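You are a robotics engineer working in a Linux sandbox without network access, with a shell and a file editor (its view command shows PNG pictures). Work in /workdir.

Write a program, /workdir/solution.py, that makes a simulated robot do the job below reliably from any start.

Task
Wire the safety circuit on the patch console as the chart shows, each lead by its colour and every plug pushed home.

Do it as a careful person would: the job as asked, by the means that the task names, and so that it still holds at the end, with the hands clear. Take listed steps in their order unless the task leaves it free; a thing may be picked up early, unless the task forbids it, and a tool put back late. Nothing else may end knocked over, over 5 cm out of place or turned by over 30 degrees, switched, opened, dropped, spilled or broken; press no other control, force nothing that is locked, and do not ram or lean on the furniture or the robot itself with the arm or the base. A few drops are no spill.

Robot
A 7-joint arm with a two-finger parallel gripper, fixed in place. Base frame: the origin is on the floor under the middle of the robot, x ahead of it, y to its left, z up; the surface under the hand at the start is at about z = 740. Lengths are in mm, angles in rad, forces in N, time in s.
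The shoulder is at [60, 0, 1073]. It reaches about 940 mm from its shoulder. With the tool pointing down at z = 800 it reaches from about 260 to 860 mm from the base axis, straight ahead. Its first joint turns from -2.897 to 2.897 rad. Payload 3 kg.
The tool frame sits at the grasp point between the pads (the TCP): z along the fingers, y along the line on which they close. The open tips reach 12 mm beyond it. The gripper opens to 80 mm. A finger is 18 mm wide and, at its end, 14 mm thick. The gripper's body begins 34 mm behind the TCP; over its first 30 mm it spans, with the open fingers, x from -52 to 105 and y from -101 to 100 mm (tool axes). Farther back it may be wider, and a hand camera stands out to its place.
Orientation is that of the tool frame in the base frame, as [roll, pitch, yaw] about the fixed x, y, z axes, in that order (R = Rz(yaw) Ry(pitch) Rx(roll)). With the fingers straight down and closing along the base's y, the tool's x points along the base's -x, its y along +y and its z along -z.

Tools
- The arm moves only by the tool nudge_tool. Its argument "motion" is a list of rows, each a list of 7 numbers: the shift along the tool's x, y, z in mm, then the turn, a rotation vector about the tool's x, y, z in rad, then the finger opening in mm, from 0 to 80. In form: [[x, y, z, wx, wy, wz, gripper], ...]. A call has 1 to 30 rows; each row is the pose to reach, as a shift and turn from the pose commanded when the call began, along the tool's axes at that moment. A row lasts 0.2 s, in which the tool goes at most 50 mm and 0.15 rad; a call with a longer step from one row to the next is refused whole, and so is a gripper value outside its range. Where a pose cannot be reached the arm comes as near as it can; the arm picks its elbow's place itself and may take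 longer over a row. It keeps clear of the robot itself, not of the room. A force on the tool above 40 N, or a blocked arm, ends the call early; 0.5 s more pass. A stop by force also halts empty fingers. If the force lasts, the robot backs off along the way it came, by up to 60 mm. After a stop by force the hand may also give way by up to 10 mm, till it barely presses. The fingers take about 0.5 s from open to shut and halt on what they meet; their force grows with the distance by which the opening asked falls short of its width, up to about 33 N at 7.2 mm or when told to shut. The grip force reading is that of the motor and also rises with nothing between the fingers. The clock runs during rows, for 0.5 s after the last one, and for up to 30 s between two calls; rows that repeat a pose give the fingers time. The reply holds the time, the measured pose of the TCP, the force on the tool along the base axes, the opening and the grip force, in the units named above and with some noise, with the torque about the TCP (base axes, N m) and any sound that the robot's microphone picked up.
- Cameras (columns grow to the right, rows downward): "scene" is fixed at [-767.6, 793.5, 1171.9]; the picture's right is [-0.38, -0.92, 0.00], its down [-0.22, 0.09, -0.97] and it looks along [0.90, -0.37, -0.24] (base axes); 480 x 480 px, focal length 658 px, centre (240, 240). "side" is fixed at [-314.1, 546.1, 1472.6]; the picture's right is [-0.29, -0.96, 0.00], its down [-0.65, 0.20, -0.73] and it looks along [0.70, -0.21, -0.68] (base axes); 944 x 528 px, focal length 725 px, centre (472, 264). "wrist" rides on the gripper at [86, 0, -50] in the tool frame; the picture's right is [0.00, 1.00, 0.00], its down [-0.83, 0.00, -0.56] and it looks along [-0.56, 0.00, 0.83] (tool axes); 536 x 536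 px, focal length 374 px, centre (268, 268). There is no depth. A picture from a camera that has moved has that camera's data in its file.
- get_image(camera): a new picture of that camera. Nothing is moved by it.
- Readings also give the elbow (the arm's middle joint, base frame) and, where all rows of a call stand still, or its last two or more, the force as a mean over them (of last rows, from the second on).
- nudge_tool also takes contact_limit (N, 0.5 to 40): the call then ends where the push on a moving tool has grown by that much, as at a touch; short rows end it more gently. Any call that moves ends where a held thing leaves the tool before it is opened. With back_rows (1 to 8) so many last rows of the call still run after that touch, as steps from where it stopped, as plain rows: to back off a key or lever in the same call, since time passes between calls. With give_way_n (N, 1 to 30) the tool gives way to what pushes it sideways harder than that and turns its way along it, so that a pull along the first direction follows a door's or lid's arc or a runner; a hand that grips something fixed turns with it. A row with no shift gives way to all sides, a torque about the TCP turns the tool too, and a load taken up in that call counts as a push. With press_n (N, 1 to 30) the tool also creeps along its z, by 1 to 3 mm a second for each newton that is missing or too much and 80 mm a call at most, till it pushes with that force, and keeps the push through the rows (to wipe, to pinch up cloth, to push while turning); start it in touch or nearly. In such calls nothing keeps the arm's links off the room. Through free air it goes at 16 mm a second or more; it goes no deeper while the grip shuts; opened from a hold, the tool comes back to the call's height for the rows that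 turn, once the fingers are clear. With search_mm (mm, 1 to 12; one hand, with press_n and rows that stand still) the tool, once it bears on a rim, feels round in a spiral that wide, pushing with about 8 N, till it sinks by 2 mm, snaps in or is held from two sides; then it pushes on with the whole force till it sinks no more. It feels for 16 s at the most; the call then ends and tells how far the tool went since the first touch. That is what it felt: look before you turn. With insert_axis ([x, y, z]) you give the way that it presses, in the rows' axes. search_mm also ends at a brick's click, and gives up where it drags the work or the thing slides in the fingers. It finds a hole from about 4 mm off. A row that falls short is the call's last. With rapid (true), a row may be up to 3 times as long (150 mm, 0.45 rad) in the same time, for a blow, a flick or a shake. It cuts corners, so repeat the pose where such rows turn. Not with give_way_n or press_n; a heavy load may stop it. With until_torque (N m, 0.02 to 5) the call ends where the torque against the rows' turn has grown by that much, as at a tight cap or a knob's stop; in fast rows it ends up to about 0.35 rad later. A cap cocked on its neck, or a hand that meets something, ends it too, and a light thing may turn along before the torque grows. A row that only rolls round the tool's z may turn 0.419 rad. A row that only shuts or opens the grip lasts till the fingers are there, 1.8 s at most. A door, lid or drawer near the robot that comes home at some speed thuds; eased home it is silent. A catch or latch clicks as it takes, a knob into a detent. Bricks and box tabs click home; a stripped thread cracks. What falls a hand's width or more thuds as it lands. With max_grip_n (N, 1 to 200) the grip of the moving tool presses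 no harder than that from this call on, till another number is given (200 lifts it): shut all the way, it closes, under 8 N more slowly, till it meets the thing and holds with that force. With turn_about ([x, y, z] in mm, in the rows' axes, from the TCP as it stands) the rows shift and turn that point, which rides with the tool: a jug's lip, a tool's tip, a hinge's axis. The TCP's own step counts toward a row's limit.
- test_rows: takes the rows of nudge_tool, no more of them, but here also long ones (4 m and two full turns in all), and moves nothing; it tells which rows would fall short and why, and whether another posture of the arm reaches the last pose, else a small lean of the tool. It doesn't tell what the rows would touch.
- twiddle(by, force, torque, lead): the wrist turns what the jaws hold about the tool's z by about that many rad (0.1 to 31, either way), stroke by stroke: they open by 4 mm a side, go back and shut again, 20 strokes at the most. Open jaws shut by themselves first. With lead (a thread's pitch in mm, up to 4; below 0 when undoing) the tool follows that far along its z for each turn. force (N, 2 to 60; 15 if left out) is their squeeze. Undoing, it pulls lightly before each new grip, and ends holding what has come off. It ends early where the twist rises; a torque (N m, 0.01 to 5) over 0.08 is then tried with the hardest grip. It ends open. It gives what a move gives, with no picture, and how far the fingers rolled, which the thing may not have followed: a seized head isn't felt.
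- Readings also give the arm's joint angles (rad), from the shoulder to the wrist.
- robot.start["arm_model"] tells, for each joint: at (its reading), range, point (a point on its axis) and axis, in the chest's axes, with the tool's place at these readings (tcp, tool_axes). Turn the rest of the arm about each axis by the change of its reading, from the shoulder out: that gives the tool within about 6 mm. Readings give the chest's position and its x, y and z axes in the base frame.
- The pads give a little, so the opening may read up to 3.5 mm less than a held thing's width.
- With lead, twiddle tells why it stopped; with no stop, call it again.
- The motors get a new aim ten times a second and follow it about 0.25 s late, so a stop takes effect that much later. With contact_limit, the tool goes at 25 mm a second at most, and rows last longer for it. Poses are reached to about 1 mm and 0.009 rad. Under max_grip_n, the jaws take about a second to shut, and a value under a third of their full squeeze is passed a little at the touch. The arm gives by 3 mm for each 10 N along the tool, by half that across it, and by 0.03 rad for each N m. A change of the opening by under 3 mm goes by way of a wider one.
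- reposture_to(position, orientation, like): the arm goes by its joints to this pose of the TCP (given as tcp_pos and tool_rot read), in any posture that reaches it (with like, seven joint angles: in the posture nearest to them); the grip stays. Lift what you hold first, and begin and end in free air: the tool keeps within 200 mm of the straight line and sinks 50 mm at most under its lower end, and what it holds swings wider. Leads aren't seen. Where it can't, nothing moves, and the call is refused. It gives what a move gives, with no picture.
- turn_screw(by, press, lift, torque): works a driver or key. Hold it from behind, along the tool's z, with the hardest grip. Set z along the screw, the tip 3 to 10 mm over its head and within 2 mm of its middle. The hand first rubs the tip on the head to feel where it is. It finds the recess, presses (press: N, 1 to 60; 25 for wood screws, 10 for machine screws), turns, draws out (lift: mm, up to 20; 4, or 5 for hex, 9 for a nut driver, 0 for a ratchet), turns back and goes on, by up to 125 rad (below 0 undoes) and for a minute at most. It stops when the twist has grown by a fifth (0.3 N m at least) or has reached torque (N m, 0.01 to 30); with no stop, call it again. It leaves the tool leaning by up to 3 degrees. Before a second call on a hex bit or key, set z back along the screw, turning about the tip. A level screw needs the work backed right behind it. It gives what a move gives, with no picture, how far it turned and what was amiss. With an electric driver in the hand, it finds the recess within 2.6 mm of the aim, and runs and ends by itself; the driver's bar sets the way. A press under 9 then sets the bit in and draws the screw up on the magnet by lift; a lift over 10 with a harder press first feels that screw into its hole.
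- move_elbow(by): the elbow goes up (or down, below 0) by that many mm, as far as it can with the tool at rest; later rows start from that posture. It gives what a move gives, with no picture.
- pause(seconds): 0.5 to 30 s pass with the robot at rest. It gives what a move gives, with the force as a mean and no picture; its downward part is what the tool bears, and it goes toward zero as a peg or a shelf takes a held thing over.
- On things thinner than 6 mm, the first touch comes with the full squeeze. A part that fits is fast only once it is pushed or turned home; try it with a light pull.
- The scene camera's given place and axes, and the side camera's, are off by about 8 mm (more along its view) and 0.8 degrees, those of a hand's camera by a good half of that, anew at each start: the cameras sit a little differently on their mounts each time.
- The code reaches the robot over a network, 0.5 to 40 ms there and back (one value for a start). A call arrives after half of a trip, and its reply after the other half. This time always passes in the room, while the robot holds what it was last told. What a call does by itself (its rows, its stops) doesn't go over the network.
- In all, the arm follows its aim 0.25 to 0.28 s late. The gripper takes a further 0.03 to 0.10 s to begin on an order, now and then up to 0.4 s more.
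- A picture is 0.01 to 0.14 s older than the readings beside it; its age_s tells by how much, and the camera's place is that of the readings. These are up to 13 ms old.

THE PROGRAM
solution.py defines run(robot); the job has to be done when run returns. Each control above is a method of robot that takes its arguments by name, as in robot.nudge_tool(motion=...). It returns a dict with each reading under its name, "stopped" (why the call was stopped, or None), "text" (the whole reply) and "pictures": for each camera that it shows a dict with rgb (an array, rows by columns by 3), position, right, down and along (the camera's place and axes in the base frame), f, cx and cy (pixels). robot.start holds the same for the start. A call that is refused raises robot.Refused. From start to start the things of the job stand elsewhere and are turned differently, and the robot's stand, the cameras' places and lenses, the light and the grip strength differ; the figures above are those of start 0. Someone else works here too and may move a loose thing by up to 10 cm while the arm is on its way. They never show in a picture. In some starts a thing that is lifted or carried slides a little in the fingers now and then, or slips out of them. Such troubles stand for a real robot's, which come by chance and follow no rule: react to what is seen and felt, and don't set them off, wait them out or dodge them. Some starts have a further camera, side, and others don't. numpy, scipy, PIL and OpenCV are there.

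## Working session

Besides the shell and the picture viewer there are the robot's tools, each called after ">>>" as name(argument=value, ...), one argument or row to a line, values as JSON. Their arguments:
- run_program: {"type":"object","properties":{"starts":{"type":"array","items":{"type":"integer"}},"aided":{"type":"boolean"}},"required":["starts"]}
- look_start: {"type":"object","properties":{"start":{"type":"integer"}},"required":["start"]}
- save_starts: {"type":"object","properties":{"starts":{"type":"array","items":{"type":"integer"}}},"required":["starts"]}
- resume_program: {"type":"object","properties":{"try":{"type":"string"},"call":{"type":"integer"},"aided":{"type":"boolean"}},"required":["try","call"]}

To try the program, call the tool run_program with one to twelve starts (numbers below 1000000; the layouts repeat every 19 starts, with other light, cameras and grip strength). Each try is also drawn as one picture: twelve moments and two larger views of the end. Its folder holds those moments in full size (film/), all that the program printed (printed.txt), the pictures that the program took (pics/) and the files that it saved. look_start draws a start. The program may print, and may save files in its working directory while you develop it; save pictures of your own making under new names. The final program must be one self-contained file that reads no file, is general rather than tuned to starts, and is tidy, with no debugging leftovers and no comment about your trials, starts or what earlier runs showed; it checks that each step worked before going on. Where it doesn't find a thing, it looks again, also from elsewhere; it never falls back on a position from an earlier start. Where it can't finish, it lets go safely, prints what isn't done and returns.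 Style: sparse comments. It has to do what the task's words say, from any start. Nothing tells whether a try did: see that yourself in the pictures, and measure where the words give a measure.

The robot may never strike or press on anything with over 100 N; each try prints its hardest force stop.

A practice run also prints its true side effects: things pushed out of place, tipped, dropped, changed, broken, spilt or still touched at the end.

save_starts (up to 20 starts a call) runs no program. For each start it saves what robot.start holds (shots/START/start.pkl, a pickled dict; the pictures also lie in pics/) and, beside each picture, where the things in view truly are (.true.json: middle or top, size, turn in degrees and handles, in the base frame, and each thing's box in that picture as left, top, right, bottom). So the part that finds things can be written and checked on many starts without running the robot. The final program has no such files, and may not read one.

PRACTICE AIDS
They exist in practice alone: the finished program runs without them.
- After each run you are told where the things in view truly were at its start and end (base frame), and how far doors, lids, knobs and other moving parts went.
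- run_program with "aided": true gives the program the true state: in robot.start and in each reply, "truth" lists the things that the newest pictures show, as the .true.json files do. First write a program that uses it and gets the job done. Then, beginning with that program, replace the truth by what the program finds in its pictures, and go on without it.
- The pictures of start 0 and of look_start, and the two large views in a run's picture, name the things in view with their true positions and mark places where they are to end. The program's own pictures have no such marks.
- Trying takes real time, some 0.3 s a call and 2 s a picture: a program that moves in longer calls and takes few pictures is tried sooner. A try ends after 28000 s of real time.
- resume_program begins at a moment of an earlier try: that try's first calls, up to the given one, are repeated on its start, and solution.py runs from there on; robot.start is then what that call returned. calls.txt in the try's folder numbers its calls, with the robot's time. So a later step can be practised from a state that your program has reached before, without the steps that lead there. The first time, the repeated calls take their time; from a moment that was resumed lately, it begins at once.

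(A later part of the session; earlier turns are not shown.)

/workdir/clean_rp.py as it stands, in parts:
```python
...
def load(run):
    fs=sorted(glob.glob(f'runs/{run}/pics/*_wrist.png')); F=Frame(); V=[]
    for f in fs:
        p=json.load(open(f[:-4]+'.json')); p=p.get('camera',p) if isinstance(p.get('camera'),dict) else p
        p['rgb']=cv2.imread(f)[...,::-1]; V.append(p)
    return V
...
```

```bash
cd /workdir && cat > /tmp/ov3.py <<'EOF'
import pickle,numpy as np,collections
from scipy.spatial import cKDTree
D=pickle.load(open('/tmp/ov0.pkl','rb'))+pickle.load(open('/tmp/ov1.pkl','rb'))
res=collections.defaultdict(list); CH=dict(red=0,yellow=0,green=1,blue=2)
for run,at,top,rec in D:
    if top not in rec or 'black' not in rec: continue
    for col in CH:
        if col not in rec or top not in (col,'black'): continue
        q,b=rec[col],rec['black']
        d=cKDTree(b['pts'][:,:2]).query(q['pts'][:,:2])[0]
        kind='apart' if d.min()>1.5 else 'on top' if top=='black' else 'below'
        L=q['rgb'].max(-1); res['median',col].append(round(float(np.median(L)),2))
        res['colour line 2nd darkest',kind,col].append(round(float(np.sort(L)[1]),2))
        m=(b['sc']['black']<0.3)&(b['sc'][col]>0.7)
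        if kind!='apart': res['black line 3rd lightest',kind,col].append(round(float(np.sort(np.append(b['rgb'].max(-1)[m],[0,0,0]))[-3]),2))
for k in sorted(res,key=str):
    v=sorted(res[k]); print(k,len(v),v if len(v)<14 else v[:8]+['...',v[len(v)//2],v[-1]])
EOF
python /tmp/ov3.py
```

```text
('black line 3rd lightest', 'below', 'blue') 1 [1.78]
('black line 3rd lightest', 'below', 'green') 4 [0.95, 1.19, 1.21, 1.21]
('black line 3rd lightest', 'on top', 'blue') 8 [0.0, 0.0, 0.0, 0.0, 0.0, 0.83, 1.23, 1.62]
('black line 3rd lightest', 'on top', 'green') 12 [0.0, 0.0, 0.0, 0.0, 0.0, 0.0, 0.82, 0.82, 0.93, 1.08, 1.15, 1.38]
('black line 3rd lightest', 'on top', 'red') 1 [0.0]
('black line 3rd lightest', 'on top', 'yellow') 7 [0.0, 0.0, 0.0, 0.0, 0.0, 0.62, 0.97]
('colour line 2nd darkest', 'apart', 'blue') 42 [0.33, 0.39, 0.5, 0.57, 0.58, 0.77, 0.84, 0.85, '...', 1.05, 1.2]
('colour line 2nd darkest', 'apart', 'green') 42 [0.56, 0.66, 0.67, 0.68, 0.68, 0.68, 0.69, 0.69, '...', 0.75, 0.89]
('colour line 2nd darkest', 'apart', 'red') 39 [0.52, 0.6, 0.72, 0.72, 0.72, 0.75, 0.76, 0.78, '...', 0.92, 1.05]
('colour line 2nd darkest', 'apart', 'yellow') 44 [0.44, 0.61, 0.63, 0.72, 0.73, 0.74, 0.8, 0.82, '...', 1.01, 1.29]
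('colour line 2nd darkest', 'below', 'blue') 1 [1.15]
('colour line 2nd darkest', 'below', 'green') 4 [0.24, 0.63, 0.77, 0.84]
('colour line 2nd darkest', 'on top', 'blue') 8 [0.27, 0.29, 0.34, 0.35, 0.35, 0.35, 0.36, 0.43]
('colour line 2nd darkest', 'on top', 'green') 12 [0.22, 0.25, 0.25, 0.25, 0.29, 0.3, 0.3, 0.3, 0.31, 0.33, 0.35, 0.35]
('colour line 2nd darkest', 'on top', 'red') 1 [0.42]
('colour line 2nd darkest', 'on top', 'yellow') 7 [0.24, 0.25, 0.26, 0.27, 0.27, 0.29, 0.3]
('median', 'blue') 51 [1.17, 1.18, 1.19, 1.21, 1.22, 1.22, 1.23, 1.23, '...', 1.32, 1.86]
('median', 'green') 58 [0.79, 0.82, 0.82, 0.82, 0.83, 0.83, 0.83, 0.83, '...', 0.88, 1.03]
('median', 'red') 40 [1.02, 1.03, 1.03, 1.04, 1.05, 1.05, 1.05, 1.06, '...', 1.12, 1.23]
('median', 'yellow') 51 [1.2, 1.2, 1.2, 1.21, 1.21, 1.21, 1.21, 1.21, '...', 1.26, 1.56]
```

```bash
cd /workdir && cmp solution.py old/final_a.py && echo same && wc -l solution.py && grep -n "DBG\|open(\|pickle\|imwrite\|truth" solution.py | head; ls
```

```text
same
1428 solution.py
ba0.pkl
ba0.py
base0.py
clean_rp.py
close.pkl
dbg.py
dv.py
e1.py
e2.py
e40.py
e41.py
ed.py
ev.py
fin.py
ih.py
lg.sh
lib.py
mk.sh
mkres.py
mx.py
old
pics
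pre.py
r1.py
r2.py
res.py
rp.py
runs
shots
solution.py
src
start0
t1.py
t2.py
t3.py
t4.py
v1.py
v10.py
v11.py
v12.py
v13.py
v14.py
v15.py
v16.py
v17.py
v18.py
v19.py
v2.py
v20.py
v21.py
v22.py
v23.py
v24.py
v25.py
v26.py
v27.py
v28.py
v29.py
v3.py
v30.py
v31.py
v32.py
v4.py
v5.py
v6.py
v7.py
v8.py
v9.py
view
```

```bash
cd /workdir && sed -n 1,480p solution.py
```

```text
"""Wire the patch console as its chart shows.

Lengths are in mm and angles in rad. Once the console is found, all places are in its frame:
the origin is on the table under the middle of the face, x runs into the face, y left, z up.
"""
import itertools
from dataclasses import dataclass, replace
from functools import cached_property, partial

import cv2
import numpy as np
from scipy import ndimage
from scipy.optimize import least_squares, minimize
from scipy.spatial.transform import Rotation

rad = np.radians
norm = np.linalg.norm
AHEAD, LEFT, UP = np.eye(3)

COLOURS = ("red", "yellow", "green", "black", "blue")
TABLE_Z, TABLE_DEPTH, TABLE_HALF = 740.0, 292.0, 465.0
CONSOLE_HALF, CONSOLE_DEPTH, CONSOLE_TOP = 256.0, 90.0, 104.0
PITCH, SOCKET_Z, RING, RING_Z = 48.0, 42.0, 7.0, 41.4
SOCKETS = np.array([[0.0, (4.5 - i) * PITCH, SOCKET_Z] for i in range(10)])
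RINGS = SOCKETS + (RING_Z - SOCKET_Z) * UP
# A plug's own frame has its origin in the middle of the body and x along the pin.
BODY_HALF, BODY_SIDE, PIN, SLEEVE, CABLE = 15.0, 6.0, 18.0, 11.0, 500.0


def wrap(angle):
    return (angle + np.pi) % (2 * np.pi) - np.pi


def heading(yaw):
    return np.stack([np.cos(yaw), np.sin(yaw), np.zeros_like(yaw, float)], -1)


def azimuth(v):
    return np.arctan2(v[..., 1], v[..., 0])


def turn(vector):
    return cv2.Rodrigues(np.asarray(vector, float))[0]


def turn_vector(matrix):
    return Rotation.from_matrix(matrix).as_rotvec()


def hand(yaw, tilt):
    """Tool axes with the camera behind and the fingers leaning forward, towards yaw."""
    z = heading(yaw) * np.sin(tilt) - UP * np.cos(tilt)
    x = -heading(yaw) * np.cos(tilt) - UP * np.sin(tilt)
    return np.column_stack([x, heading(yaw + np.pi / 2), z])


def at_height(place, z):
    return np.array([place[0], place[1], z], float)


def slide(eye, points, z):
    """The points, moved along the lines of sight from the eye to a height."""
    return eye + (points - eye) * ((z - eye[2]) / (points[..., 2] - eye[2]))[..., None]


def lattice(xs, ys, zs=(0.0,)):
    return np.stack(np.meshgrid(xs, ys, zs, indexing="ij"), -1).reshape(-1, 3).astype(float)


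def disc(radius):
    size = 2 * max(1, int(round(radius))) + 1
    return cv2.getStructuringElement(cv2.MORPH_ELLIPSE, (size, size))


class Frame:
    """The console's place and yaw in the base frame, and the error of the hand camera's mount."""

    def __init__(self, state=(0, 0, TABLE_Z, 0, 0, 0, 0, 0, 0, 0)):
        self.set(state)

    def set(self, state):
        self.state = np.array(state, float)
        self.origin, self.yaw = self.state[:3], self.state[3]
        self.axes = turn(self.yaw * UP)
        self.camera_shift, self.camera_turn = self.state[4:7], turn(self.state[7:])

    def base(self, points):
        return self.origin + points @ self.axes.T

    def local(self, points):
        return (points - self.origin) @ self.axes


def on_table(points):
    x, y = points[..., 0], abs(points[..., 1])
    return (x > -TABLE_DEPTH) & (y < TABLE_HALF) & ((x < -1) | (y > CONSOLE_HALF + 25))


class View:
    """A picture of the hand camera."""

    def __init__(self, picture, frame):
        self.rgb = np.ascontiguousarray(picture["rgb"])
        self.given_place = np.array(picture["position"], float)
        axes = np.column_stack([picture["right"], picture["down"], picture["along"]])
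        self.given_axes = Rotation.from_matrix(axes).as_matrix()
        self.f = float(picture["f"])
        self.centre = np.array([picture["cx"], picture["cy"]]) - 0.5
        self.size = np.array(self.rgb.shape[1::-1])
        self.frame = frame

    def pose(self, frame=None):
        frame = frame or self.frame
        place = frame.local(self.given_place + self.given_axes @ frame.camera_shift)
        return place, frame.axes.T @ self.given_axes @ frame.camera_turn

    def project(self, points, frame=None):
        place, axes = self.pose(frame)
        q = (points - place) @ axes
        return q[..., :2] / np.maximum(q[..., 2:], 1e-3) * self.f + self.centre

    def rays(self, pixels):
        flat = (np.asarray(pixels, float) - self.centre) / self.f
        return np.concatenate([flat, np.ones_like(flat[..., :1])], -1) @ self.pose()[1].T

    def shows(self, points):
        """Which points lie in the picture, and not behind the wide open fingers."""
        pixels = self.project(points)
        u, v = np.moveaxis((pixels - self.centre) / self.f, -1, 0)
        inside = np.all((pixels >= 2) & (pixels <= self.size - 3), -1)
        return inside & ((v < 0.25) | (abs(u) < 0.33))

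    @cached_property
    def tint(self):
        """The colour of the bare table in this picture."""
        grid = lattice(np.arange(-TABLE_DEPTH, 0, 4), np.arange(-TABLE_HALF, TABLE_HALF, 4))
        shown = grid[self.shows(grid) & on_table(grid)]
        return np.maximum(np.median(self.sample(shown[None])[0] if len(shown) else self.rgb.reshape(-1, 3), 0), 1)

    def sample(self, points):
        pixels = np.clip(self.project(points), -9, 9999).astype(np.float32)
        return cv2.remap(self.rgb, pixels[..., 0], pixels[..., 1], cv2.INTER_LINEAR)


def round_spots(view, contrast, thinnest):
    """Centre pixel and the two half axes of each compact spot of ink."""
    grey = view.rgb.min(2)
    paper = cv2.morphologyEx(grey, cv2.MORPH_CLOSE, disc(14))
    ink = cv2.morphologyEx((grey < contrast * paper).astype(np.uint8), cv2.MORPH_OPEN, disc(thinnest))
    for outline in cv2.findContours(ink, cv2.RETR_EXTERNAL, cv2.CHAIN_APPROX_NONE)[0]:
        m = cv2.moments(outline)
        if m["m00"] >= max(6, 0.82 * cv2.contourArea(cv2.convexHull(outline))):
            spread = np.linalg.eigvalsh([[m["mu20"], m["mu11"]], [m["mu11"], m["mu02"]]]) / m["m00"]
            yield np.array([m["m10"], m["m01"]]) / m["m00"], 2 * np.sqrt(np.maximum(spread, 0)) + 0.5


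@dataclass
class Row:
    """Evenly spaced rings: how many were seen, their span in pitches, their middle and the yaw into the face."""
    count: int = 0
    span: int = 0
    middle: np.ndarray | None = None
    facing: float = 0.0


def socket_row(view):
    """The longest row of rings, which unlike the chart's dots are mostly black."""
    camera, spots, black = view.pose()[0], [], []
    smooth = cv2.blur(view.rgb, (3, 3)).astype(float)
    ratio = smooth / np.maximum(cv2.dilate(smooth, disc(9)), 1)
    for pixel, half_axes in round_spots(view, 0.62, 1):
        ray = view.rays(pixel)
        depth = (RING_Z - camera[2]) / min(ray[2], -1e-3)
        short, long = half_axes * depth / view.f
        if 0.65 * RING < long < 1.5 * RING and short > 0.25 * RING:
            spots.append(camera + ray * depth)
            black.append(np.ptp(ratio[int(round(pixel[1])), int(round(pixel[0]))]) < 0.15)
    best = Row()
    for (a, b), span in itertools.product(itertools.combinations(spots, 2), range(3, len(RINGS))):
        if abs(norm(b - a) / span / PITCH - 1) > 0.1:
            continue
        gaps = norm(np.linspace(a, b, span + 1)[:, None] - spots, axis=2)
        hits = gaps.argmin(1)[gaps.min(1) < 4]
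        if len(hits) > best.count and np.mean(np.take(black, hits)) > 0.55:
            facing = np.cross(UP, b - a)
            best = Row(len(hits), span, (a + b) / 2, azimuth(facing * np.sign(facing @ (a - camera))))
    return best


def peak(scores):
    """Column and row of the highest score to a fraction of a pixel, or None on the border."""
    y, x = np.unravel_index(scores.argmax(), scores.shape)
    if not (0 < y < scores.shape[0] - 1 and 0 < x < scores.shape[1] - 1):
        return None
    offsets = [(a - c) / (2 * (a - 2 * b + c) - 1e-9) for a, b, c in (scores[y, x - 1:x + 2], scores[y - 1:y + 2, x])]
    return np.array([x, y]) + offsets


def find_ring(view, ring, reach, step=0.25):
    """The pixel of a socket's ring, looked for within reach of its expected place."""
    g = np.arange(-9 - reach, 9 + reach + step / 2, step)
    patch = ring + g[None, :, None] * LEFT + g[:, None, None] * UP
    if not view.shows(patch[::len(g) - 1, ::len(g) - 1]).all():
        return None
    g = np.arange(-9, 9 + step / 2, step)
    r = np.hypot(g[None], g[:, None])
    template = np.clip((r - RING) * 1.5 + 0.5, 0, 1) + 0.35 * np.exp(-((r - 2.7) / 0.7) ** 2)
    grey = view.sample(patch).min(2).astype(np.float32)
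    scores = cv2.matchTemplate(grey, template.astype(np.float32), cv2.TM_CCOEFF_NORMED)
    at = peak(scores)
    if at is None or scores.max() < 0.82:
        return None
    return view.project(ring + np.array([0, *(at * step - reach)]))


def calibrate(frame, views):
    """Fit the frame to the rings in the views; True if enough of them were seen and agree."""
    def misses(state):
        trial = Frame(state)
        rows = [(state[2:3] - TABLE_Z) / 0.5, state[4:7] / 4.0, state[7:] / 0.01]
        for view, rings, pixels in sightings:
            miss = view.project(rings, trial) - pixels
            rows += [miss.mean(0) / 0.35, (miss - miss.mean(0)).ravel() / 0.2]
        return np.concatenate(rows)

    for reach in (18, 10, 4, 2):
        sightings = []
        for view in views:
            found = [(ring, find_ring(view, ring, reach)) for ring in RINGS]
            found = [(ring, pixel) for ring, pixel in found if pixel is not None]
            if found:
                sightings.append((view, *map(np.array, zip(*found))))
        fit = least_squares(misses, frame.state, loss="soft_l1", x_scale="jac")
        frame.set(fit.x)
    seen = {tuple(ring) for _, rings, _ in sightings for ring in rings}
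    return len(sightings) >= 4 and len(seen) == len(RINGS) and np.median(abs(fit.fun)) < 1


# The leads' hues, in a picture that has been divided by the table's colour.
HUES = {"red": (0.46, -0.25, -0.21), "yellow": (0.32, 0.20, -0.52),
        "green": (-0.37, 0.34, 0.03), "blue": (-0.49, -0.20, 0.69)}


def colour_scores(ratio, ground, fringe=2):
    """For each colour, about 1 where the picture has it and 0 on a ground of the given brightness."""
    level = ratio.mean(-1)
    chroma = (ratio - level[..., None]) / (level[..., None] + 0.1)
    scores = {}
    for colour, hue in HUES.items():
        along = chroma @ hue / norm(hue)
        across = np.sqrt(np.maximum((chroma ** 2).sum(-1) - along ** 2, 0))
        scores[colour] = np.clip((along - 0.6 * across) / norm(hue), 0, 1)
    # Black plastic is bluer than a shadow on the table, and blur makes a thin cable paler than it is.
    darkness = 1 - ratio[..., :2].mean(-1) / ground
    darkness += 0.5 * np.maximum(0, darkness - cv2.GaussianBlur(darkness, (0, 0), 2.5))
    cool = np.clip(chroma[..., 2] - chroma[..., 0], -0.2, 0.2)
    coloured = cv2.dilate(np.clip(3 * np.max(list(scores.values()), 0) - 1.2, 0, 1), disc(fringe))
    scores["black"] = np.clip(0.56 + 2 * (darkness + 2 * cool - 0.66), 0, 1) * (1 - coloured)
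    return scores


def read_chart(view):
    """The colours of the chart's ten terminal dots from left to right, or None."""
    count = len(SOCKETS)
    spots = np.array([pixel for pixel, (short, long) in round_spots(view, 0.72, 2)
                      if long < 12 and long < 1.9 * short]).reshape(-1, 2)
    smooth = cv2.blur(view.rgb, (3, 3)).astype(float)
    scores = colour_scores(smooth / np.maximum(cv2.dilate(smooth, disc(9)), 1), 1.0)
    even = np.linspace(0, 1, count)
    for a, b in itertools.permutations(spots, 2):
        if view.rays(a)[1] - view.rays(b)[1] < 0.25 or abs(a[1] - b[1]) > 0.5 * abs(a[0] - b[0]):
            continue
        for skew in np.linspace(-0.4, 0.4, 17):
            marks = a + np.outer(even * (1 + skew) / (1 + skew * even), b - a)
            gaps = norm(marks[:, None] - spots, axis=2)
            if gaps.min(1).max() < 0.008 * norm(b - a) + 1:
                dots = spots[gaps.argmin(1)].round().astype(int)
                colours = [max(COLOURS, key=lambda c: scores[c][v, u]) for u, v in dots]
                if sorted(colours) == sorted(2 * COLOURS):
                    return colours
    return None


MAP_Z = 4.0
LINK = 4.0  # the spacing of the points along a cable


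@dataclass
class Plug:
    colour: str
    place: np.ndarray
    yaw: float
    score: float = 1.0

    def point(self, along):
        return self.place + along * heading(self.yaw)

    def covers(self, points):
        offsets = (points - self.point(-4)) @ turn(self.yaw * UP)
        return (abs(offsets[..., 0]) < 28) & (abs(offsets[..., 1]) < 10)


def plug_pattern():
    """Points round a plug seen from above, weighted by whether they should have its colour."""
    parts = [(lattice(np.arange(-13, 14, 2), np.arange(-4.5, 5, 1.5)), 0.50),
             (lattice(np.arange(-32, -16, 2), (-1, 0, 1)), 0.13),
             (lattice(np.arange(-13, 14, 2), (-10, 10)), -0.12),
             (lattice(np.arange(-27, -18, 2), (-6, 6)), -0.08),
             (lattice(np.arange(18, 29, 2), (-3, 0, 3)), -0.17)]
    weights = [np.full(len(points), share / len(points)) for points, share in parts]
    return np.concatenate([points for points, _ in parts]), np.concatenate(weights)


class TableMap:
    """The table from above, one cell to the mm, put together from views."""

    LOW = np.array([-TABLE_DEPTH - 20, -TABLE_HALF])
    PATTERN, WEIGHTS = plug_pattern()

    def __init__(self, views):
        """Each cell comes from the most central view that shows it."""
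        xs, ys = np.arange(self.LOW[0], 60), np.arange(self.LOW[1], TABLE_HALF)
        grid = lattice(xs, ys, (MAP_Z,)).reshape(len(xs), len(ys), 3)
        self.views = sorted(views, key=lambda view: abs(view.pose()[0][1]))
        self.source = np.full(grid.shape[:2], -1)
        ratio, ground = np.ones(grid.shape), np.ones(grid.shape[:2])
        for k, view in enumerate(self.views):
            seen = view.shows(grid) & on_table(grid)
            if seen.any():
                filled = ndimage.distance_transform_edt(~seen, return_distances=False, return_indices=True)
                part, own = view.sample(grid)[tuple(filled)] / view.tint, seen & (self.source < 0)
                level = np.clip(part[..., :2].mean(-1) * 100, 0, 255).astype(np.uint8)
                ratio[own], ground[own] = part[own], np.maximum(cv2.medianBlur(level, 51), 35)[own] / 100
                self.source[own] = k
        self.seen = self.source >= 0
        self.scores = {c: np.clip(2.5 * s - 0.9, 0, 1) * self.seen for c, s in colour_scores(ratio, ground).items()}
        self.taken = np.max(list(self.scores.values()), 0)

    def eye(self, point):
        """The place of the camera that saw this point."""
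        k = ndimage.map_coordinates(self.source, (point[:2] - self.LOW)[:, None], order=0)[0]
        return self.views[k].pose()[0]

    def flat(self, point):
        """Where the map shows a point near the middle that is above the table."""
        return slide(self.views[0].pose()[0], point, MAP_Z)

    def read(self, image, points):
        cells = np.moveaxis(points[..., :2] - self.LOW, -1, 0)
        return ndimage.map_coordinates(image, cells, order=1)

    def evidence(self, colour):
        """1 on the colour, -1 on bare table, 0 where something else may hide it."""
        return self.scores[colour] - self.seen * (1 - self.taken)

    def room(self, colour):
        """The distance of each cell from the leads of the other colours."""
        others = np.max([score for c, score in self.scores.items() if c != colour], 0) > 0.5
        others = cv2.morphologyEx(others.astype(np.uint8), cv2.MORPH_OPEN, disc(1))
        return np.minimum(cv2.distanceTransform(1 - others, cv2.DIST_L2, 3), 200)

    def plugs(self, colour):
        """The plugs of a colour that lie on the table, the clearest first."""
        evidence = self.evidence(colour)
        thick = cv2.filter2D((evidence > 0.3).astype(np.float32), -1, disc(6) / disc(6).sum())
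        seeds = np.argwhere(thick[::2, ::2] > 0.55) * 2 + self.LOW
        if not len(seeds):
            return []
        seeds = np.column_stack([seeds, np.full(len(seeds), BODY_SIDE)])

        def match(places, yaw):
            return self.read(evidence, places[..., None, :] + self.PATTERN @ turn(yaw * UP).T) @ self.WEIGHTS

        yaws = rad(np.arange(0, 360, 10))
        fits = np.array([match(seeds, yaw) for yaw in yaws])
        found = []
        while fits.max() > 0.5 and len(found) < 5:
            k, i = np.unravel_index(fits.argmax(), fits.shape)
            x, y, yaw = descend(lambda p: -match(at_height(p, 0), p[2]), [*seeds[i, :2], yaws[k]], (1, 1, 0.08))
            place = np.array([x, y, BODY_SIDE])
            if not any(other.covers(place) for other in found):
                found.append(Plug(colour, place, wrap(yaw), float(match(place, yaw))))
            fits[:, found[-1].covers(seeds)] = fits[:, i] = 0
        return sorted(found, key=lambda p: -p.score)

    def trace(self, colour, start, yaw, beam=60):
        """Points along a cable, from the start as far as it can be followed."""
        evidence = cv2.GaussianBlur(self.evidence(colour), (0, 0), 1.0)
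        bends = rad(np.arange(-24, 25, 6))
        paths, yaws, totals = at_height(start, MAP_Z)[None, None], np.array([yaw]), np.zeros(1)
        best, best_total = paths[0], 0.0
        for _ in range(int(CABLE / LINK)):
            new_yaws = (yaws[:, None] + bends).ravel()
            parents = np.repeat(np.arange(len(yaws)), len(bends))
            tips = paths[parents, -1] + LINK * heading(new_yaws)
            fresh = norm(paths[parents, :-3] - tips[:, None], axis=2).min(1, initial=np.inf) > 3
            gains = np.minimum(self.read(evidence, tips), fresh) - 0.1 - 3 * np.tile(bends, len(yaws)) ** 2
            order = np.argsort(-(totals[parents] + gains))
            cells = np.column_stack([tips[order, :2] / 1.5, new_yaws[order] / 0.2]).round()
            keep = order[np.sort(np.unique(cells, axis=0, return_index=True)[1])][:beam]
            paths = np.concatenate([paths[parents[keep]], tips[keep, None]], 1)
            yaws, totals = new_yaws[keep], totals[parents[keep]] + gains[keep]
            if totals[0] > best_total:
                best, best_total = paths[0], totals[0]
            elif totals[0] < best_total - 5:
                break
        return best

    def cable(self, plug):
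        return self.trace(plug.colour, plug.point(-BODY_HALF - SLEEVE), plug.yaw + np.pi)

    def band(self, line, radius):
        """Marks the cells near a line."""
        cells = np.round(np.array(line)[:, :2] - self.LOW).astype(np.int32)[:, ::-1]
        blank = np.zeros(self.seen.shape, np.uint8)
        return cv2.polylines(blank, [np.ascontiguousarray(cells)], False, 1, int(2 * radius))

    def strays(self, colour, known):
        """Further pieces of a colour's cable, beside the known lines."""
        seeds = cv2.GaussianBlur(self.scores[colour], (0, 0), 1.0)
        seeds = (seeds > 0.6) * (seeds + np.minimum(self.room(colour), 20) / 10)
        unknown = np.ones(seeds.shape)
        for line in known:
            unknown *= 1 - self.band(line, 9)
        seeds *= unknown
        for _ in range(5):
            if not seeds.any():
                return
            seed = at_height(self.LOW + np.unravel_index(seeds.argmax(), seeds.shape), MAP_Z)
            yaw = max(rad(np.arange(0, 180, 10)),
                      key=lambda a: self.read(self.scores[colour], seed + np.outer(range(-9, 10), heading(a))).sum())
            line = np.concatenate([self.trace(colour, seed, yaw + np.pi)[::-1], self.trace(colour, seed, yaw)[1:]])
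            seeds *= 1 - self.band([line[0], *line], 9)
            if len(line) > 12 and self.read(unknown, line).mean() > 0.6:
                yield line

    def lying_on(self, plug, cable):
        """The colours of the cables that pass over this plug or its cable."""
        line = np.array([plug.point(BODY_HALF - 2), *cable])
        points = np.concatenate([np.linspace(a, b, int(norm(b - a)) + 1) for a, b in zip(line, line[1:])])
        hidden = self.read(self.scores[plug.colour], points) < 0.3
        return {c for c in COLOURS if (hidden & (self.read(self.scores[c], points) > 0.7)).sum() >= 3}

    def along_face(self, colour, socket, own):
        """The mm2 of a colour's cable close to the face round a socket, apart from the plugs in its own sockets."""
        points = lattice(np.arange(-20, -2), np.arange(-280, 280))
        weights = np.exp(-abs(points[:, 1] - self.flat(socket)[1]) / 120)
        weights *= abs(points[:, 1, None] - self.flat(own)[:, 1]).min(1, initial=np.inf) > 14
        return weights @ (self.read(self.scores[colour], points) > 0.6)


def descend(cost, start, steps):
    """A local minimum of the cost."""
    simplex = np.vstack([np.zeros(len(steps)), np.eye(len(steps))])
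    start, steps = np.asarray(start, float), np.asarray(steps, float)
    options = {"initial_simplex": simplex, "xatol": 0.03, "fatol": np.inf, "maxfev": 300}
    found = minimize(lambda x: cost(start + x * steps), simplex[0], method="Nelder-Mead", options=options)
    return start + found.x * steps


def plug_solids():
    """Corner points of the body, with its rounded edges, and of the sleeve."""
    signs = lattice((-1, 1), (-1, 1), (-1, 1))
    half = np.array([BODY_HALF, BODY_SIDE, BODY_SIDE])
    body = np.concatenate([signs * (half - 1.1 * (1 - axis)) for axis in np.eye(3)])
    ring = np.roll(heading(rad(np.arange(0, 360, 45))), 1, axis=1)
    sleeve = np.concatenate([4.2 * ring - BODY_HALF * AHEAD, 2.8 * ring - (BODY_HALF + SLEEVE) * AHEAD])
    return body, sleeve


class Outline:
    """Matches a plug's outline to the part of a view round its expected place."""

    SOLIDS, ZOOM = plug_solids(), 3

    def __init__(self, view, colour, place):
        self.view = view
        reach = 45 * view.f / norm(place - view.pose()[0])
        self.corner = np.clip(view.project(place) - reach, 0, view.size - 9).astype(int)
        (u, v), size = self.corner, int(2 * reach)
```

```bash
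cd /workdir && sed -n 480,960p solution.py
```

```text
        (u, v), size = self.corner, int(2 * reach)
        ratio = cv2.resize(view.rgb[v:v + size, u:u + size], None, fx=self.ZOOM, fy=self.ZOOM) / view.tint
        scores = colour_scores(ratio, np.percentile(ratio[..., :2].mean(-1), 55), 4)
        own, taken = (np.clip(2.5 * s - 0.9, 0, 1) for s in (scores[colour], np.max(list(scores.values()), 0)))
        self.evidence = (own - (1 - taken) - 0.1 * (taken - own)).astype(np.float32)

    def mask(self, place, axes):
        mask = np.zeros(self.evidence.shape, np.uint8)
        for solid in self.SOLIDS:
            pixels = (self.view.project(place + solid @ axes.T) - self.corner + 0.5) * self.ZOOM - 0.5
            hull = cv2.convexHull(np.clip(pixels * 16, -1e5, 1e5).round().astype(np.int32))
            cv2.fillConvexPoly(mask, hull, 1, shift=4)
        return mask

    def match(self, place, axes):
        """The evidence inside the outline: its sum and its mean."""
        mask = self.mask(place, axes)
        mean = cv2.mean(self.evidence, mask)[0]
        return mean * cv2.countNonZero(mask), mean


def refine_plug(view, plug):
    """The plug as a close view shows it."""
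    outline = Outline(view, plug.colour, plug.place)

    def match(p):
        return outline.match(at_height(p, BODY_SIDE), turn(p[2] * UP))

    pose = [*plug.place[:2], plug.yaw]
    for size in (3, 1):
        pose = descend(lambda p: -match(p)[0], pose, size * np.array([1, 1, 0.05]))
    return Plug(plug.colour, at_height(pose, BODY_SIDE), wrap(pose[2]), match(pose)[1])


SNAG = 7.0  # the pull in N at which a lead counts as caught
ROOM_HALF = TABLE_HALF + 28  # a wall may stand beyond either end of the table
HAND_BODY = np.concatenate([
    lattice((-21, 0, 21), np.linspace(-102, 102, 18), (-34,)),
    lattice((-21, 21), np.linspace(-102, 102, 5), (-60, -85, -110)),
    lattice((-53, -38), (-24, -8, 8, 24), (-43, -60, -80)),
    lattice((70, 92), (-15, 0, 15), (-47,)),
    lattice((106,), (-15, 0, 15), (-62, -80)),
])


def hand_points(opening):
    half = opening / 2
    sides = np.array([[0, half, 12], [0, half + 14, 12], [0, half + 18, -8], [0, half + 34, -28]])
    fingers = np.concatenate([sides * (1, y, 1) + x * AHEAD for y in (-1, 1) for x in (-9, 0, 9)])
    return np.concatenate([HAND_BODY, fingers])


class Kinematics:
    def __init__(self, start):
        model = start["arm_model"]
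        chest = np.array(start["chest position"], float)
        self.zero = np.array(model["at"], float)
        self.low, self.high = np.array(model["range"], float).T
        self.points = np.array(model["point"], float) + chest
        self.axes = np.array(model["axis"], float)
        self.axes /= norm(self.axes, axis=1, keepdims=True)
        self.tcp = np.array(model["tcp"], float) + chest
        self.tool = Rotation.from_matrix(np.array(model["tool_axes"], float).T).as_matrix()

    def forward(self, q):
        """Tool place, tool axes, and the point and direction of each joint's axis."""
        R, shift = np.eye(3), np.zeros(3)
        points, axes = np.empty((7, 3)), np.empty((7, 3))
        for i in range(7):
            points[i], axes[i] = R @ self.points[i] + shift, R @ self.axes[i]
            R = R @ turn(self.axes[i] * (q[i] - self.zero[i]))
            shift = points[i] - R @ self.points[i]
        return R @ self.tcp + shift, R @ self.tool, points, axes

    def solve(self, place, R, q, margin):
        """Joint angles near q that reach the pose, or None."""
        low, high = self.low + margin, self.high - margin
        q = np.clip(q, low, high)
        for _ in range(25):
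            p, now, points, axes = self.forward(q)
            miss = np.concatenate([(place - p) / 300, cv2.Rodrigues(R @ now.T)[0].ravel()])
            if norm(miss) < 2e-3:
                return q
            J = np.vstack([np.cross(axes, p - points).T / 300, axes.T])
            for _ in range(3):
                step = J.T @ np.linalg.solve(J @ J.T + 1e-3 * np.eye(6), miss)
                stuck = ((q <= low) & (step < 0)) | ((q >= high) & (step > 0))
                if not stuck.any():
                    break
                J[:, stuck] = 0
            q = np.clip(q + step * min(1, 0.4 / max(abs(step).max(), 1e-9)), low, high)
        return None


class Arm:
    """Moves the hand by place, yaw and tilt. Its yaw is unwrapped, as far as the wrist has turned."""

    def __init__(self, robot, frame):
        self.robot, self.frame = robot, frame
        self.kinematics = Kinematics(robot.start)
        self.opening = 80.0
        self.base_yaw = 0.0
        self.heard = ""
        self.read(robot.start)
        self.aim, self.aim_axes = self.base_place, self.base_axes

    def read(self, reply):
        self.base_place = np.array(reply["tcp_pos"], float)
        self.base_axes = Rotation.from_euler("xyz", reply["tool_rot"]).as_matrix()
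        self.base_yaw += wrap(azimuth(self.base_axes[:, 1]) - np.pi / 2 - self.base_yaw)
        self.joints = np.array(reply["joint angles"], float)
        self.width = reply["gripper_width"]
        self.force = np.array(reply.get("mean force", reply["wrist_force"]), float) @ self.frame.axes
        self.stopped = reply.get("stopped")
        self.heard += "".join(line for line in reply.get("text", "").splitlines() if line.startswith("heard"))

    @property
    def place(self):
        return self.frame.local(self.base_place)

    @property
    def axes(self):
        return self.frame.axes.T @ self.base_axes

    @property
    def yaw(self):
        return self.base_yaw - self.frame.yaw

    @property
    def tilt(self):
        return np.arctan2(self.base_axes[:, 2] @ heading(self.base_yaw), -self.base_axes[2, 2])

    def unwrap(self, place, yaw):
        """The yaw plus the whole turns that bring it into the wrist's range."""
        middle = azimuth(self.frame.base(place)) - self.frame.yaw + rad(45)
        return middle + wrap(yaw - middle)

    def posture(self, place, yaw, tilt, margin=0.1):
        """Joint angles with the elbow up that reach the pose, or None."""
        target = self.frame.base(place)
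        roll = azimuth(target) - self.frame.yaw - self.unwrap(place, yaw)
        if not self.kinematics.low[6] + 0.15 < roll < self.kinematics.high[6] - 0.15:
            return None
        for swing in (0, 0.8, -0.8):
            seed = np.array([azimuth(target) + 1.2 * swing, 0.5, -swing, 2.3, 0, 0.6, roll])
            q = self.kinematics.solve(target, self.frame.axes @ hand(yaw, tilt), seed, margin)
            if q is not None and abs(q[2]) < 1.2:
                return q
        return None

    def nearest(self, place, yaw, tilt):
        """The place, moved off the walls and as far towards the middle of the arm's range as it takes."""
        sides = hand_points(80) @ hand(yaw, tilt)[1]
        place = place + (np.clip(place[1], -ROOM_HALF - sides.min(), ROOM_HALF - sides.max()) - place[1]) * LEFT
        target = self.frame.base(place)
        way = np.sign(550 - norm(target[:2])) * heading(azimuth(target) - self.frame.yaw)
        places = place + np.outer(range(0, 240, 20), way)
        return next((p for p in places if self.posture(p, yaw, tilt) is not None), place)

    def cramp(self, place, yaw, tilt):
        """How far the wrist is inside the circle round the base in which it tends to flip over."""
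        return max(0, 380 - norm(self.frame.base(place - 210 * hand(yaw, tilt)[:, 2])[:2]))

    def go(self, place=None, yaw=None, tilt=None, opening=None, step=44.0, rest=0, **options):
        """Move straight to the pose; True if the hand got there."""
        p0, yaw0, tilt0 = self.place, self.yaw, self.tilt
        place = p0 if place is None else np.array(place, float)
        yaw = yaw0 if yaw is None else self.unwrap(place, yaw)
        tilt = tilt0 if tilt is None else tilt
        self.opening = self.opening if opening is None else float(opening)
        angle = np.hypot(yaw - yaw0, tilt - tilt0)
        count = int(max(1, np.ceil(norm(place - p0) / step), np.ceil(angle / 0.135)))
        poses = [(self.frame.base(p0 + (place - p0) * t),
                  self.frame.axes @ hand(yaw0 + (yaw - yaw0) * t, tilt0 + (tilt - tilt0) * t))
                 for t in np.arange(1, count + 1) / count]
        # The hand misses its aim a little; a short move keeps that miss, a long one doesn't.
        if norm(place - p0) < 25:
            self.aim = self.base_place
        if angle < 0.03:
            self.aim_axes = self.base_axes
        while poses:
            batch, poses = poses[:20], poses[20:]
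            batch += batch[-1:] * (0 if poses else rest)
            self.read(self.robot.nudge_tool(motion=[self.row(*pose) for pose in batch], **options))
            self.aim, self.aim_axes = batch[-1]
            miss = turn_vector(self.aim_axes.T @ self.base_axes)
            if self.stopped or norm(self.base_place - self.aim) > 8 or norm(miss) > 0.05:
                self.aim, self.aim_axes = self.base_place, self.base_axes
                return False
            self.aim = self.aim + 0.3 * (self.base_place - self.aim)
            self.aim_axes = self.aim_axes @ turn(0.3 * miss)
        return True

    def row(self, place, axes):
        w = turn_vector(self.aim_axes.T @ axes)
        shift = self.aim_axes.T @ (place - self.aim)
        return [*map(float, shift), *map(float, w * (norm(w) > 0.005)), self.opening]

    def draw(self, *pose):
        """Move with a lead in the hand, going on after a brief catch; True unless the lead stays caught."""
        for _ in range(3):
            self.go(*pose, contact_limit=SNAG)
            if not self.stopped or norm(self.force) > SNAG / 2:
                break
        return not self.stopped

    def grip(self, opening):
        self.go(opening=opening, rest=2)

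    def untwist(self, place, yaw, tilt):
        """Go to the pose by the joints, with the elbow up and the wrist straight; needs free air all round."""
        like = self.posture(place, yaw, tilt)
        if like is None:
            return False
        if abs(like - self.joints).max() < 0.5:
            return True
        angles = Rotation.from_matrix(self.frame.axes @ hand(yaw, tilt)).as_euler("xyz")
        try:
            self.read(self.robot.reposture_to(position=self.frame.base(place).tolist(), orientation=angles.tolist(),
                                              like=like.tolist()))
        except self.robot.Refused:
            return False
        self.base_yaw = self.unwrap(self.place, self.yaw) + self.frame.yaw
        self.aim, self.aim_axes = self.base_place, self.base_axes
        return True

    def unfold(self):
        """Get out of a posture in which joints are at their ends or the hand is against the robot's body."""
        outward = azimuth(self.base_place) - self.frame.yaw
        for reach, height in ((330, 200), (400, 260), (460, 320)):
            place = self.place + max(0, reach - norm(self.base_place[:2])) * heading(outward)
            if self.untwist(self.nearest(at_height(place, max(place[2], height)), outward, 0), outward, 0):
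                return

    def look(self):
        picture = self.robot.get_image(camera="wrist")["pictures"]["wrist"]
        return View(picture, self.frame)


# A plug is held with the fingers leaning forward, so that the hand passes over the console.
TILT, GRIP_BACK = rad(25), 9.0
LOOK_TILT = rad(5)
GRIP_Z, OVER_CABLE_Z = 17.0, 20.0
RELEASE_Z, LOW_Z, CLEAR_Z, SURVEY_Z, TAUT_Z = 40.0, 62.0, 130.0, 290.0, 330.0
CROWDED = 90.0  # the cost from which a plug is drawn into the clear before it is taken


def tip_height(tilt):
    """The tool point's height when the fingertips touch the table."""
    return 12 * np.cos(tilt) + 9 * np.sin(abs(tilt))


@dataclass
class Grip:
    place: np.ndarray
    yaw: float
    tilt: float
    opening: float
    cost: float = 0.0

    def above(self, z):
        """The place at this height from which the fingers slide in lengthwise."""
        return self.place + (z - self.place[2]) * (UP - np.tan(self.tilt) * heading(self.yaw))

    def clearance(self, plugged):
        """How far the hand stays from the console, the plugs in it and the table's ends."""
        x, y, z = (self.place + hand_points(self.opening) @ hand(self.yaw, self.tilt).T).T
        gap = np.max([-x, x - CONSOLE_DEPTH, abs(y) - CONSOLE_HALF, z - CONSOLE_TOP], 0).min()
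        gap = min(gap, ROOM_HALF + 2 - abs(y).max())
        for socket in SOCKETS[list(plugged)]:
            gap = min(gap, np.max([-50 - x, abs(y - socket[1]) - BODY_SIDE, z - SOCKET_Z - BODY_SIDE], 0).min())
        return gap

    def fits(self, plugged):
        return min(self.clearance(plugged), replace(self, place=self.above(LOW_Z)).clearance(plugged)) > 5

    def reachable(self, arm):
        return all(arm.posture(place, self.yaw, self.tilt) is not None for place in (self.above(LOW_Z), self.place))


def area(table, image, origin, yaw, along, across):
    """The mm2 that the image marks in two strips, mirrored about the line from origin along yaw."""
    ys = np.arange(across[0] + 1, across[1], 2.0)
    points = lattice(np.arange(along[0] + 1, along[1], 2.0), np.concatenate([-ys, ys]))
    return 4 * table.read(image, origin + points @ turn(yaw * UP).T).sum()


def clutter(table, image, grip):
    """The mm2 that the image marks where the fingers come down and close."""
    return area(table, image, grip.place, grip.yaw, (-12, 14), (0, grip.opening / 2 + 16))


def besides(table, colour, line, radius):
    """What lies on the table apart from the thing of this colour that runs along the line."""
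    band = table.band(line, radius)
    rest = np.max([score * (1 - band * (c == colour)) for c, score in table.scores.items()], 0)
    return cv2.morphologyEx(rest, cv2.MORPH_OPEN, disc(1))


def round_plug(table, plug):
    return besides(table, plug.colour, [plug.point(-36), plug.point(20)], 8)


def draped(places, plugged):
    """How far the places are inside the strips over which the cables come down from their sockets."""
    gaps = abs(places[..., 1, None] - SOCKETS[list(plugged), 1]).min(-1, initial=np.inf)
    return np.clip(np.minimum(places[..., 0] + 140, 50 - gaps), 0, None)


def plug_grip(plug, skew=0.0, spare=5.0, z=GRIP_Z):
    opening = 2 * (BODY_SIDE / np.cos(skew) + 11 * np.tan(abs(skew)) + spare)
    return Grip(at_height(plug.point(-GRIP_BACK), z), plug.yaw + skew, TILT, opening)


def plan_grip(arm, table, plug, plugged):
    """The best way to take the plug ready for its socket, or None."""
    others = round_plug(table, plug)
    bodies = cv2.morphologyEx(others, cv2.MORPH_OPEN, disc(4))
    cost = (4 * area(table, others, plug.place, plug.yaw, (-18, 14), (0, 4))
            + 8 * area(table, others, plug.place, plug.yaw, (16, 36), (0, 2))
            + 1.5 * draped(plug.place, plugged) + 300 * max(0, 0.85 - plug.score))
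    grips = []
    for skew, spare in itertools.product(rad([0, -8, 8, -16, 16, -24, 24]), (6.0, 3.5)):
        grip = plug_grip(plug, skew, spare)
        if grip.fits(plugged):
            cables = clutter(table, others, grip)
            if cables > 30:
                grip = plug_grip(plug, skew, spare, OVER_CABLE_Z)
            grip.cost = (cost + min(cables, 26 + 0.13 * cables) + 3 * clutter(table, bodies, grip)
                         + 60 * abs(skew) + 2 * (6 - spare))
            grips.append(grip)
    return next((g for g in sorted(grips, key=lambda g: g.cost) if g.reachable(arm)), None)


@dataclass
class Lead:
    """What the table shows of a lead: its loose plugs, their cables, and the socket it is in, if any."""
    colour: str
    plugs: list
    cables: list
    anchor: np.ndarray | None

    def middle(self):
        cable = max(self.cables, key=len)
        return cable[min(len(cable) - 1, int(CABLE / 2 / LINK))]


@dataclass
class Pinch:
    grip: Grip
    length: float  # from the fingers to a loose plug
    along: float  # the cable's direction towards that plug

    @property
    def ahead(self):
        return np.cos(self.grip.yaw - self.along) > 0


def strands(table, lead):
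    """The lead's visible pieces: their points, each point's length from a loose plug, and the cost of doubt."""
    yield from ((cable, LINK * np.arange(len(cable)), 0) for cable in lead.cables)
    known = [[plug.point(20), *cable] for plug, cable in zip(lead.plugs, lead.cables)]
    if lead.anchor is not None:
        line = table.trace(lead.colour, table.flat(lead.anchor - 45 * AHEAD), np.pi)
        known.append([table.flat(lead.anchor), *line])
        yield line[::-1], CABLE - LINK * np.arange(len(line))[::-1], 40
    yield from ((line, np.full(len(line), 100.0), 100) for line in table.strays(lead.colour, known))


def pinches(table, lead, plugged):
    """Ways to pinch a free lead near its middle, or a lead with one end in near its other end."""
    room = table.room(lead.colour)
    best, farthest = (CABLE / 2, CABLE - 20) if lead.anchor is None else (60, 280)
    for cable, lengths, doubt in strands(table, lead):
        for i in range(3, len(cable) - 3, 2):
            length = lengths[i]
            if not 20 <= length <= farthest or table.read(table.scores[lead.colour], cable[i:i + 1]) < 0.5:
                continue
            others = besides(table, lead.colour, cable[max(0, i - 8):i + 9], 5)
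            along = azimuth(cable[i - 2] - cable[i + 2])
            cost = (doubt + (length - best) ** 2 / 120 + 2 * max(0, 35 - table.read(room, cable[i:i + 1])[0])
                    + 2 * draped(cable[i], plugged) + 3 * max(0, 15 - TABLE_DEPTH - cable[i, 0]))
            grips = []
            for back, skew, tilt in itertools.product((0, np.pi), rad(np.arange(-60, 61, 15)), rad([8, 25, -18])):
                opening = 2 * (3 / np.cos(skew) + 8 * np.tan(abs(skew)) + 5)
                grip = Grip(at_height(cable[i], tip_height(tilt) + 1.3), wrap(along + back + skew), tilt, opening)
                if abs(grip.yaw) < rad(125) and grip.clearance(plugged) > 5:
                    grip.cost = (cost + 40 * skew ** 2 + 40 * abs(tilt - rad(8)) + 5 * back
                                 + 1.5 * clutter(table, others, grip))
                    grips.append(grip)
            for grip in sorted(grips, key=lambda g: g.cost)[:12]:
                yield Pinch(grip, length, along)


def resting_places(table, colour, plugged, yaw, offsets):
    """Where plugs with this yaw and these offsets can be laid down, as (cost, plugs)."""
    room = table.room(colour)
    spots = lattice(np.arange(-250, -40, 15), np.arange(-400, 401, 20))[:, None] + offsets @ turn(yaw * UP).T
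    clear = np.min([table.read(room, spots + along * heading(yaw)) for along in (-25, 0, 25)], 0)
    costs = (np.maximum(0, 45 - clear) ** 2 / 20 + 2 * draped(spots, plugged)
             + 2 * np.maximum(0, 70 - TABLE_DEPTH - spots[..., 0]) + np.maximum(0, abs(spots[..., 1]) - 340))
    return [(cost, [Plug(colour, at_height(spot, BODY_SIDE), yaw) for spot in row])
            for cost, row in zip(costs.sum(1), spots)]


def plan_laying(arm, table, lead, plugged, pinch):
    """The hand's way and yaw that let a pinched lead hang, and then lay its plugs down in the open."""
    free = lead.anchor is None
    long = max(pinch.length, CABLE - pinch.length) if free else pinch.length
    hang = (long if free else min(long, 110)) + SLEEVE + 2 * BODY_HALF + PIN
    margin = 55 + (0.5 * max(0, long - 350) if free else 0)
    options = []
    for yaw in rad(np.arange(-105, 106, 15)):
        if free:
            # The two ends hang side by side, one before and one behind the fingers.
            hand_yaw = yaw - np.copysign(np.pi / 2, yaw)
            side = -np.copysign(30, yaw) * (1 if pinch.ahead == (pinch.length == long) else -1)
            offsets = np.array([[0, side, 0], [CABLE - 2 * long, -side, 0]])
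        else:
            hand_yaw, offsets = yaw + np.pi * (not pinch.ahead), np.zeros((1, 3))
        for cost, plugs in resting_places(table, lead.colour, plugged, yaw, offsets):
            same = sum(max(0, 60 - norm(plug.place - plugs[0].place)) for plug in lead.plugs)
            options.append((cost + same + 8 * abs(yaw), plugs, plugs[0].place - turn(yaw * UP) @ offsets[0], hand_yaw))
    for cost, plugs, centre, yaw in sorted(options, key=lambda option: option[0])[:5000]:
        pin = heading(plugs[0].yaw)
        landing = centre + (BODY_HALF + PIN + 15) * pin
        path = np.array([at_height(landing, max(CLEAR_Z, hang + 45)), at_height(landing, hang - 5),
                         at_height(landing - (hang - 15) * pin, RELEASE_Z)])
        if (path[-1, 0] > margin - TABLE_DEPTH and min(Grip(p, yaw, 0, 24).clearance(plugged) for p in path) > 10
                and (free or norm(path - lead.anchor + 40 * AHEAD, axis=1).max() < CABLE - long - 40)
                and min(plug_grip(plug, spare=8).clearance(plugged) for plug in plugs) > 14
                and all(arm.posture(place, yaw, 0) is not None for place in path)
                and all(plug_grip(plug).reachable(arm) for plug in plugs)):
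            return path, yaw
    return None


def plan_shift(arm, table, lead, plugged, tried):
    """Where to pinch a lead and how to lay it down again, so that its plugs can be taken."""

    def cost(grip):
        return grip.cost + 120 * tried(grip.place) + arm.cramp(grip.place, grip.yaw, grip.tilt)

    options = sorted(pinches(table, lead, plugged), key=lambda pinch: cost(pinch.grip))
    options = (pinch for pinch in options[:500] if pinch.grip.fits(plugged) and pinch.grip.reachable(arm))
    for pinch in itertools.islice(options, 6):
        laying = plan_laying(arm, table, lead, plugged, pinch)
        if laying:
            return pinch, *laying
    return None


def plan_rest(arm, table, colour, plugged, anchor):
    """A clear place near the hand to lay down the plug that it holds, with room for the cable behind it."""
    options = [(cost + 0.15 * norm(plug.place - arm.place) + 5 * abs(yaw), plug_grip(plug))
               for yaw in rad([0, -45, 45, -80, 80])
               for cost, (plug,) in resting_places(table, colour, plugged, yaw, np.zeros((1, 3)))
               if plug.point(-160)[0] > -TABLE_DEPTH and (anchor is None or norm(plug.place - anchor) < CABLE - 120)]
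    options.sort(key=lambda option: option[0])
    return next((grip for _, grip in options[:400] if grip.clearance(plugged) > 20 and grip.reachable(arm)), None)


def drawn_back(socket, anchor, height):
    """Where to hold a lead's second plug so that the cable comes away from the console."""
    way = np.array([-190, 0, height - SOCKET_Z])
    slack = np.sqrt((CABLE - 110) ** 2 - min(norm(socket - anchor), CABLE - 110) ** 2)
    return socket - (2 * BODY_HALF + SLEEVE) * AHEAD + way * min(1, slack / norm(way))


MOST_STEPS = 48
SEATED = 2.8  # the widest gap in mm that a plug that is home may seem to have


class Trouble(Exception):
    """A step that didn't work out."""


class Stuck(Exception):
    """Something that ends the job."""
```

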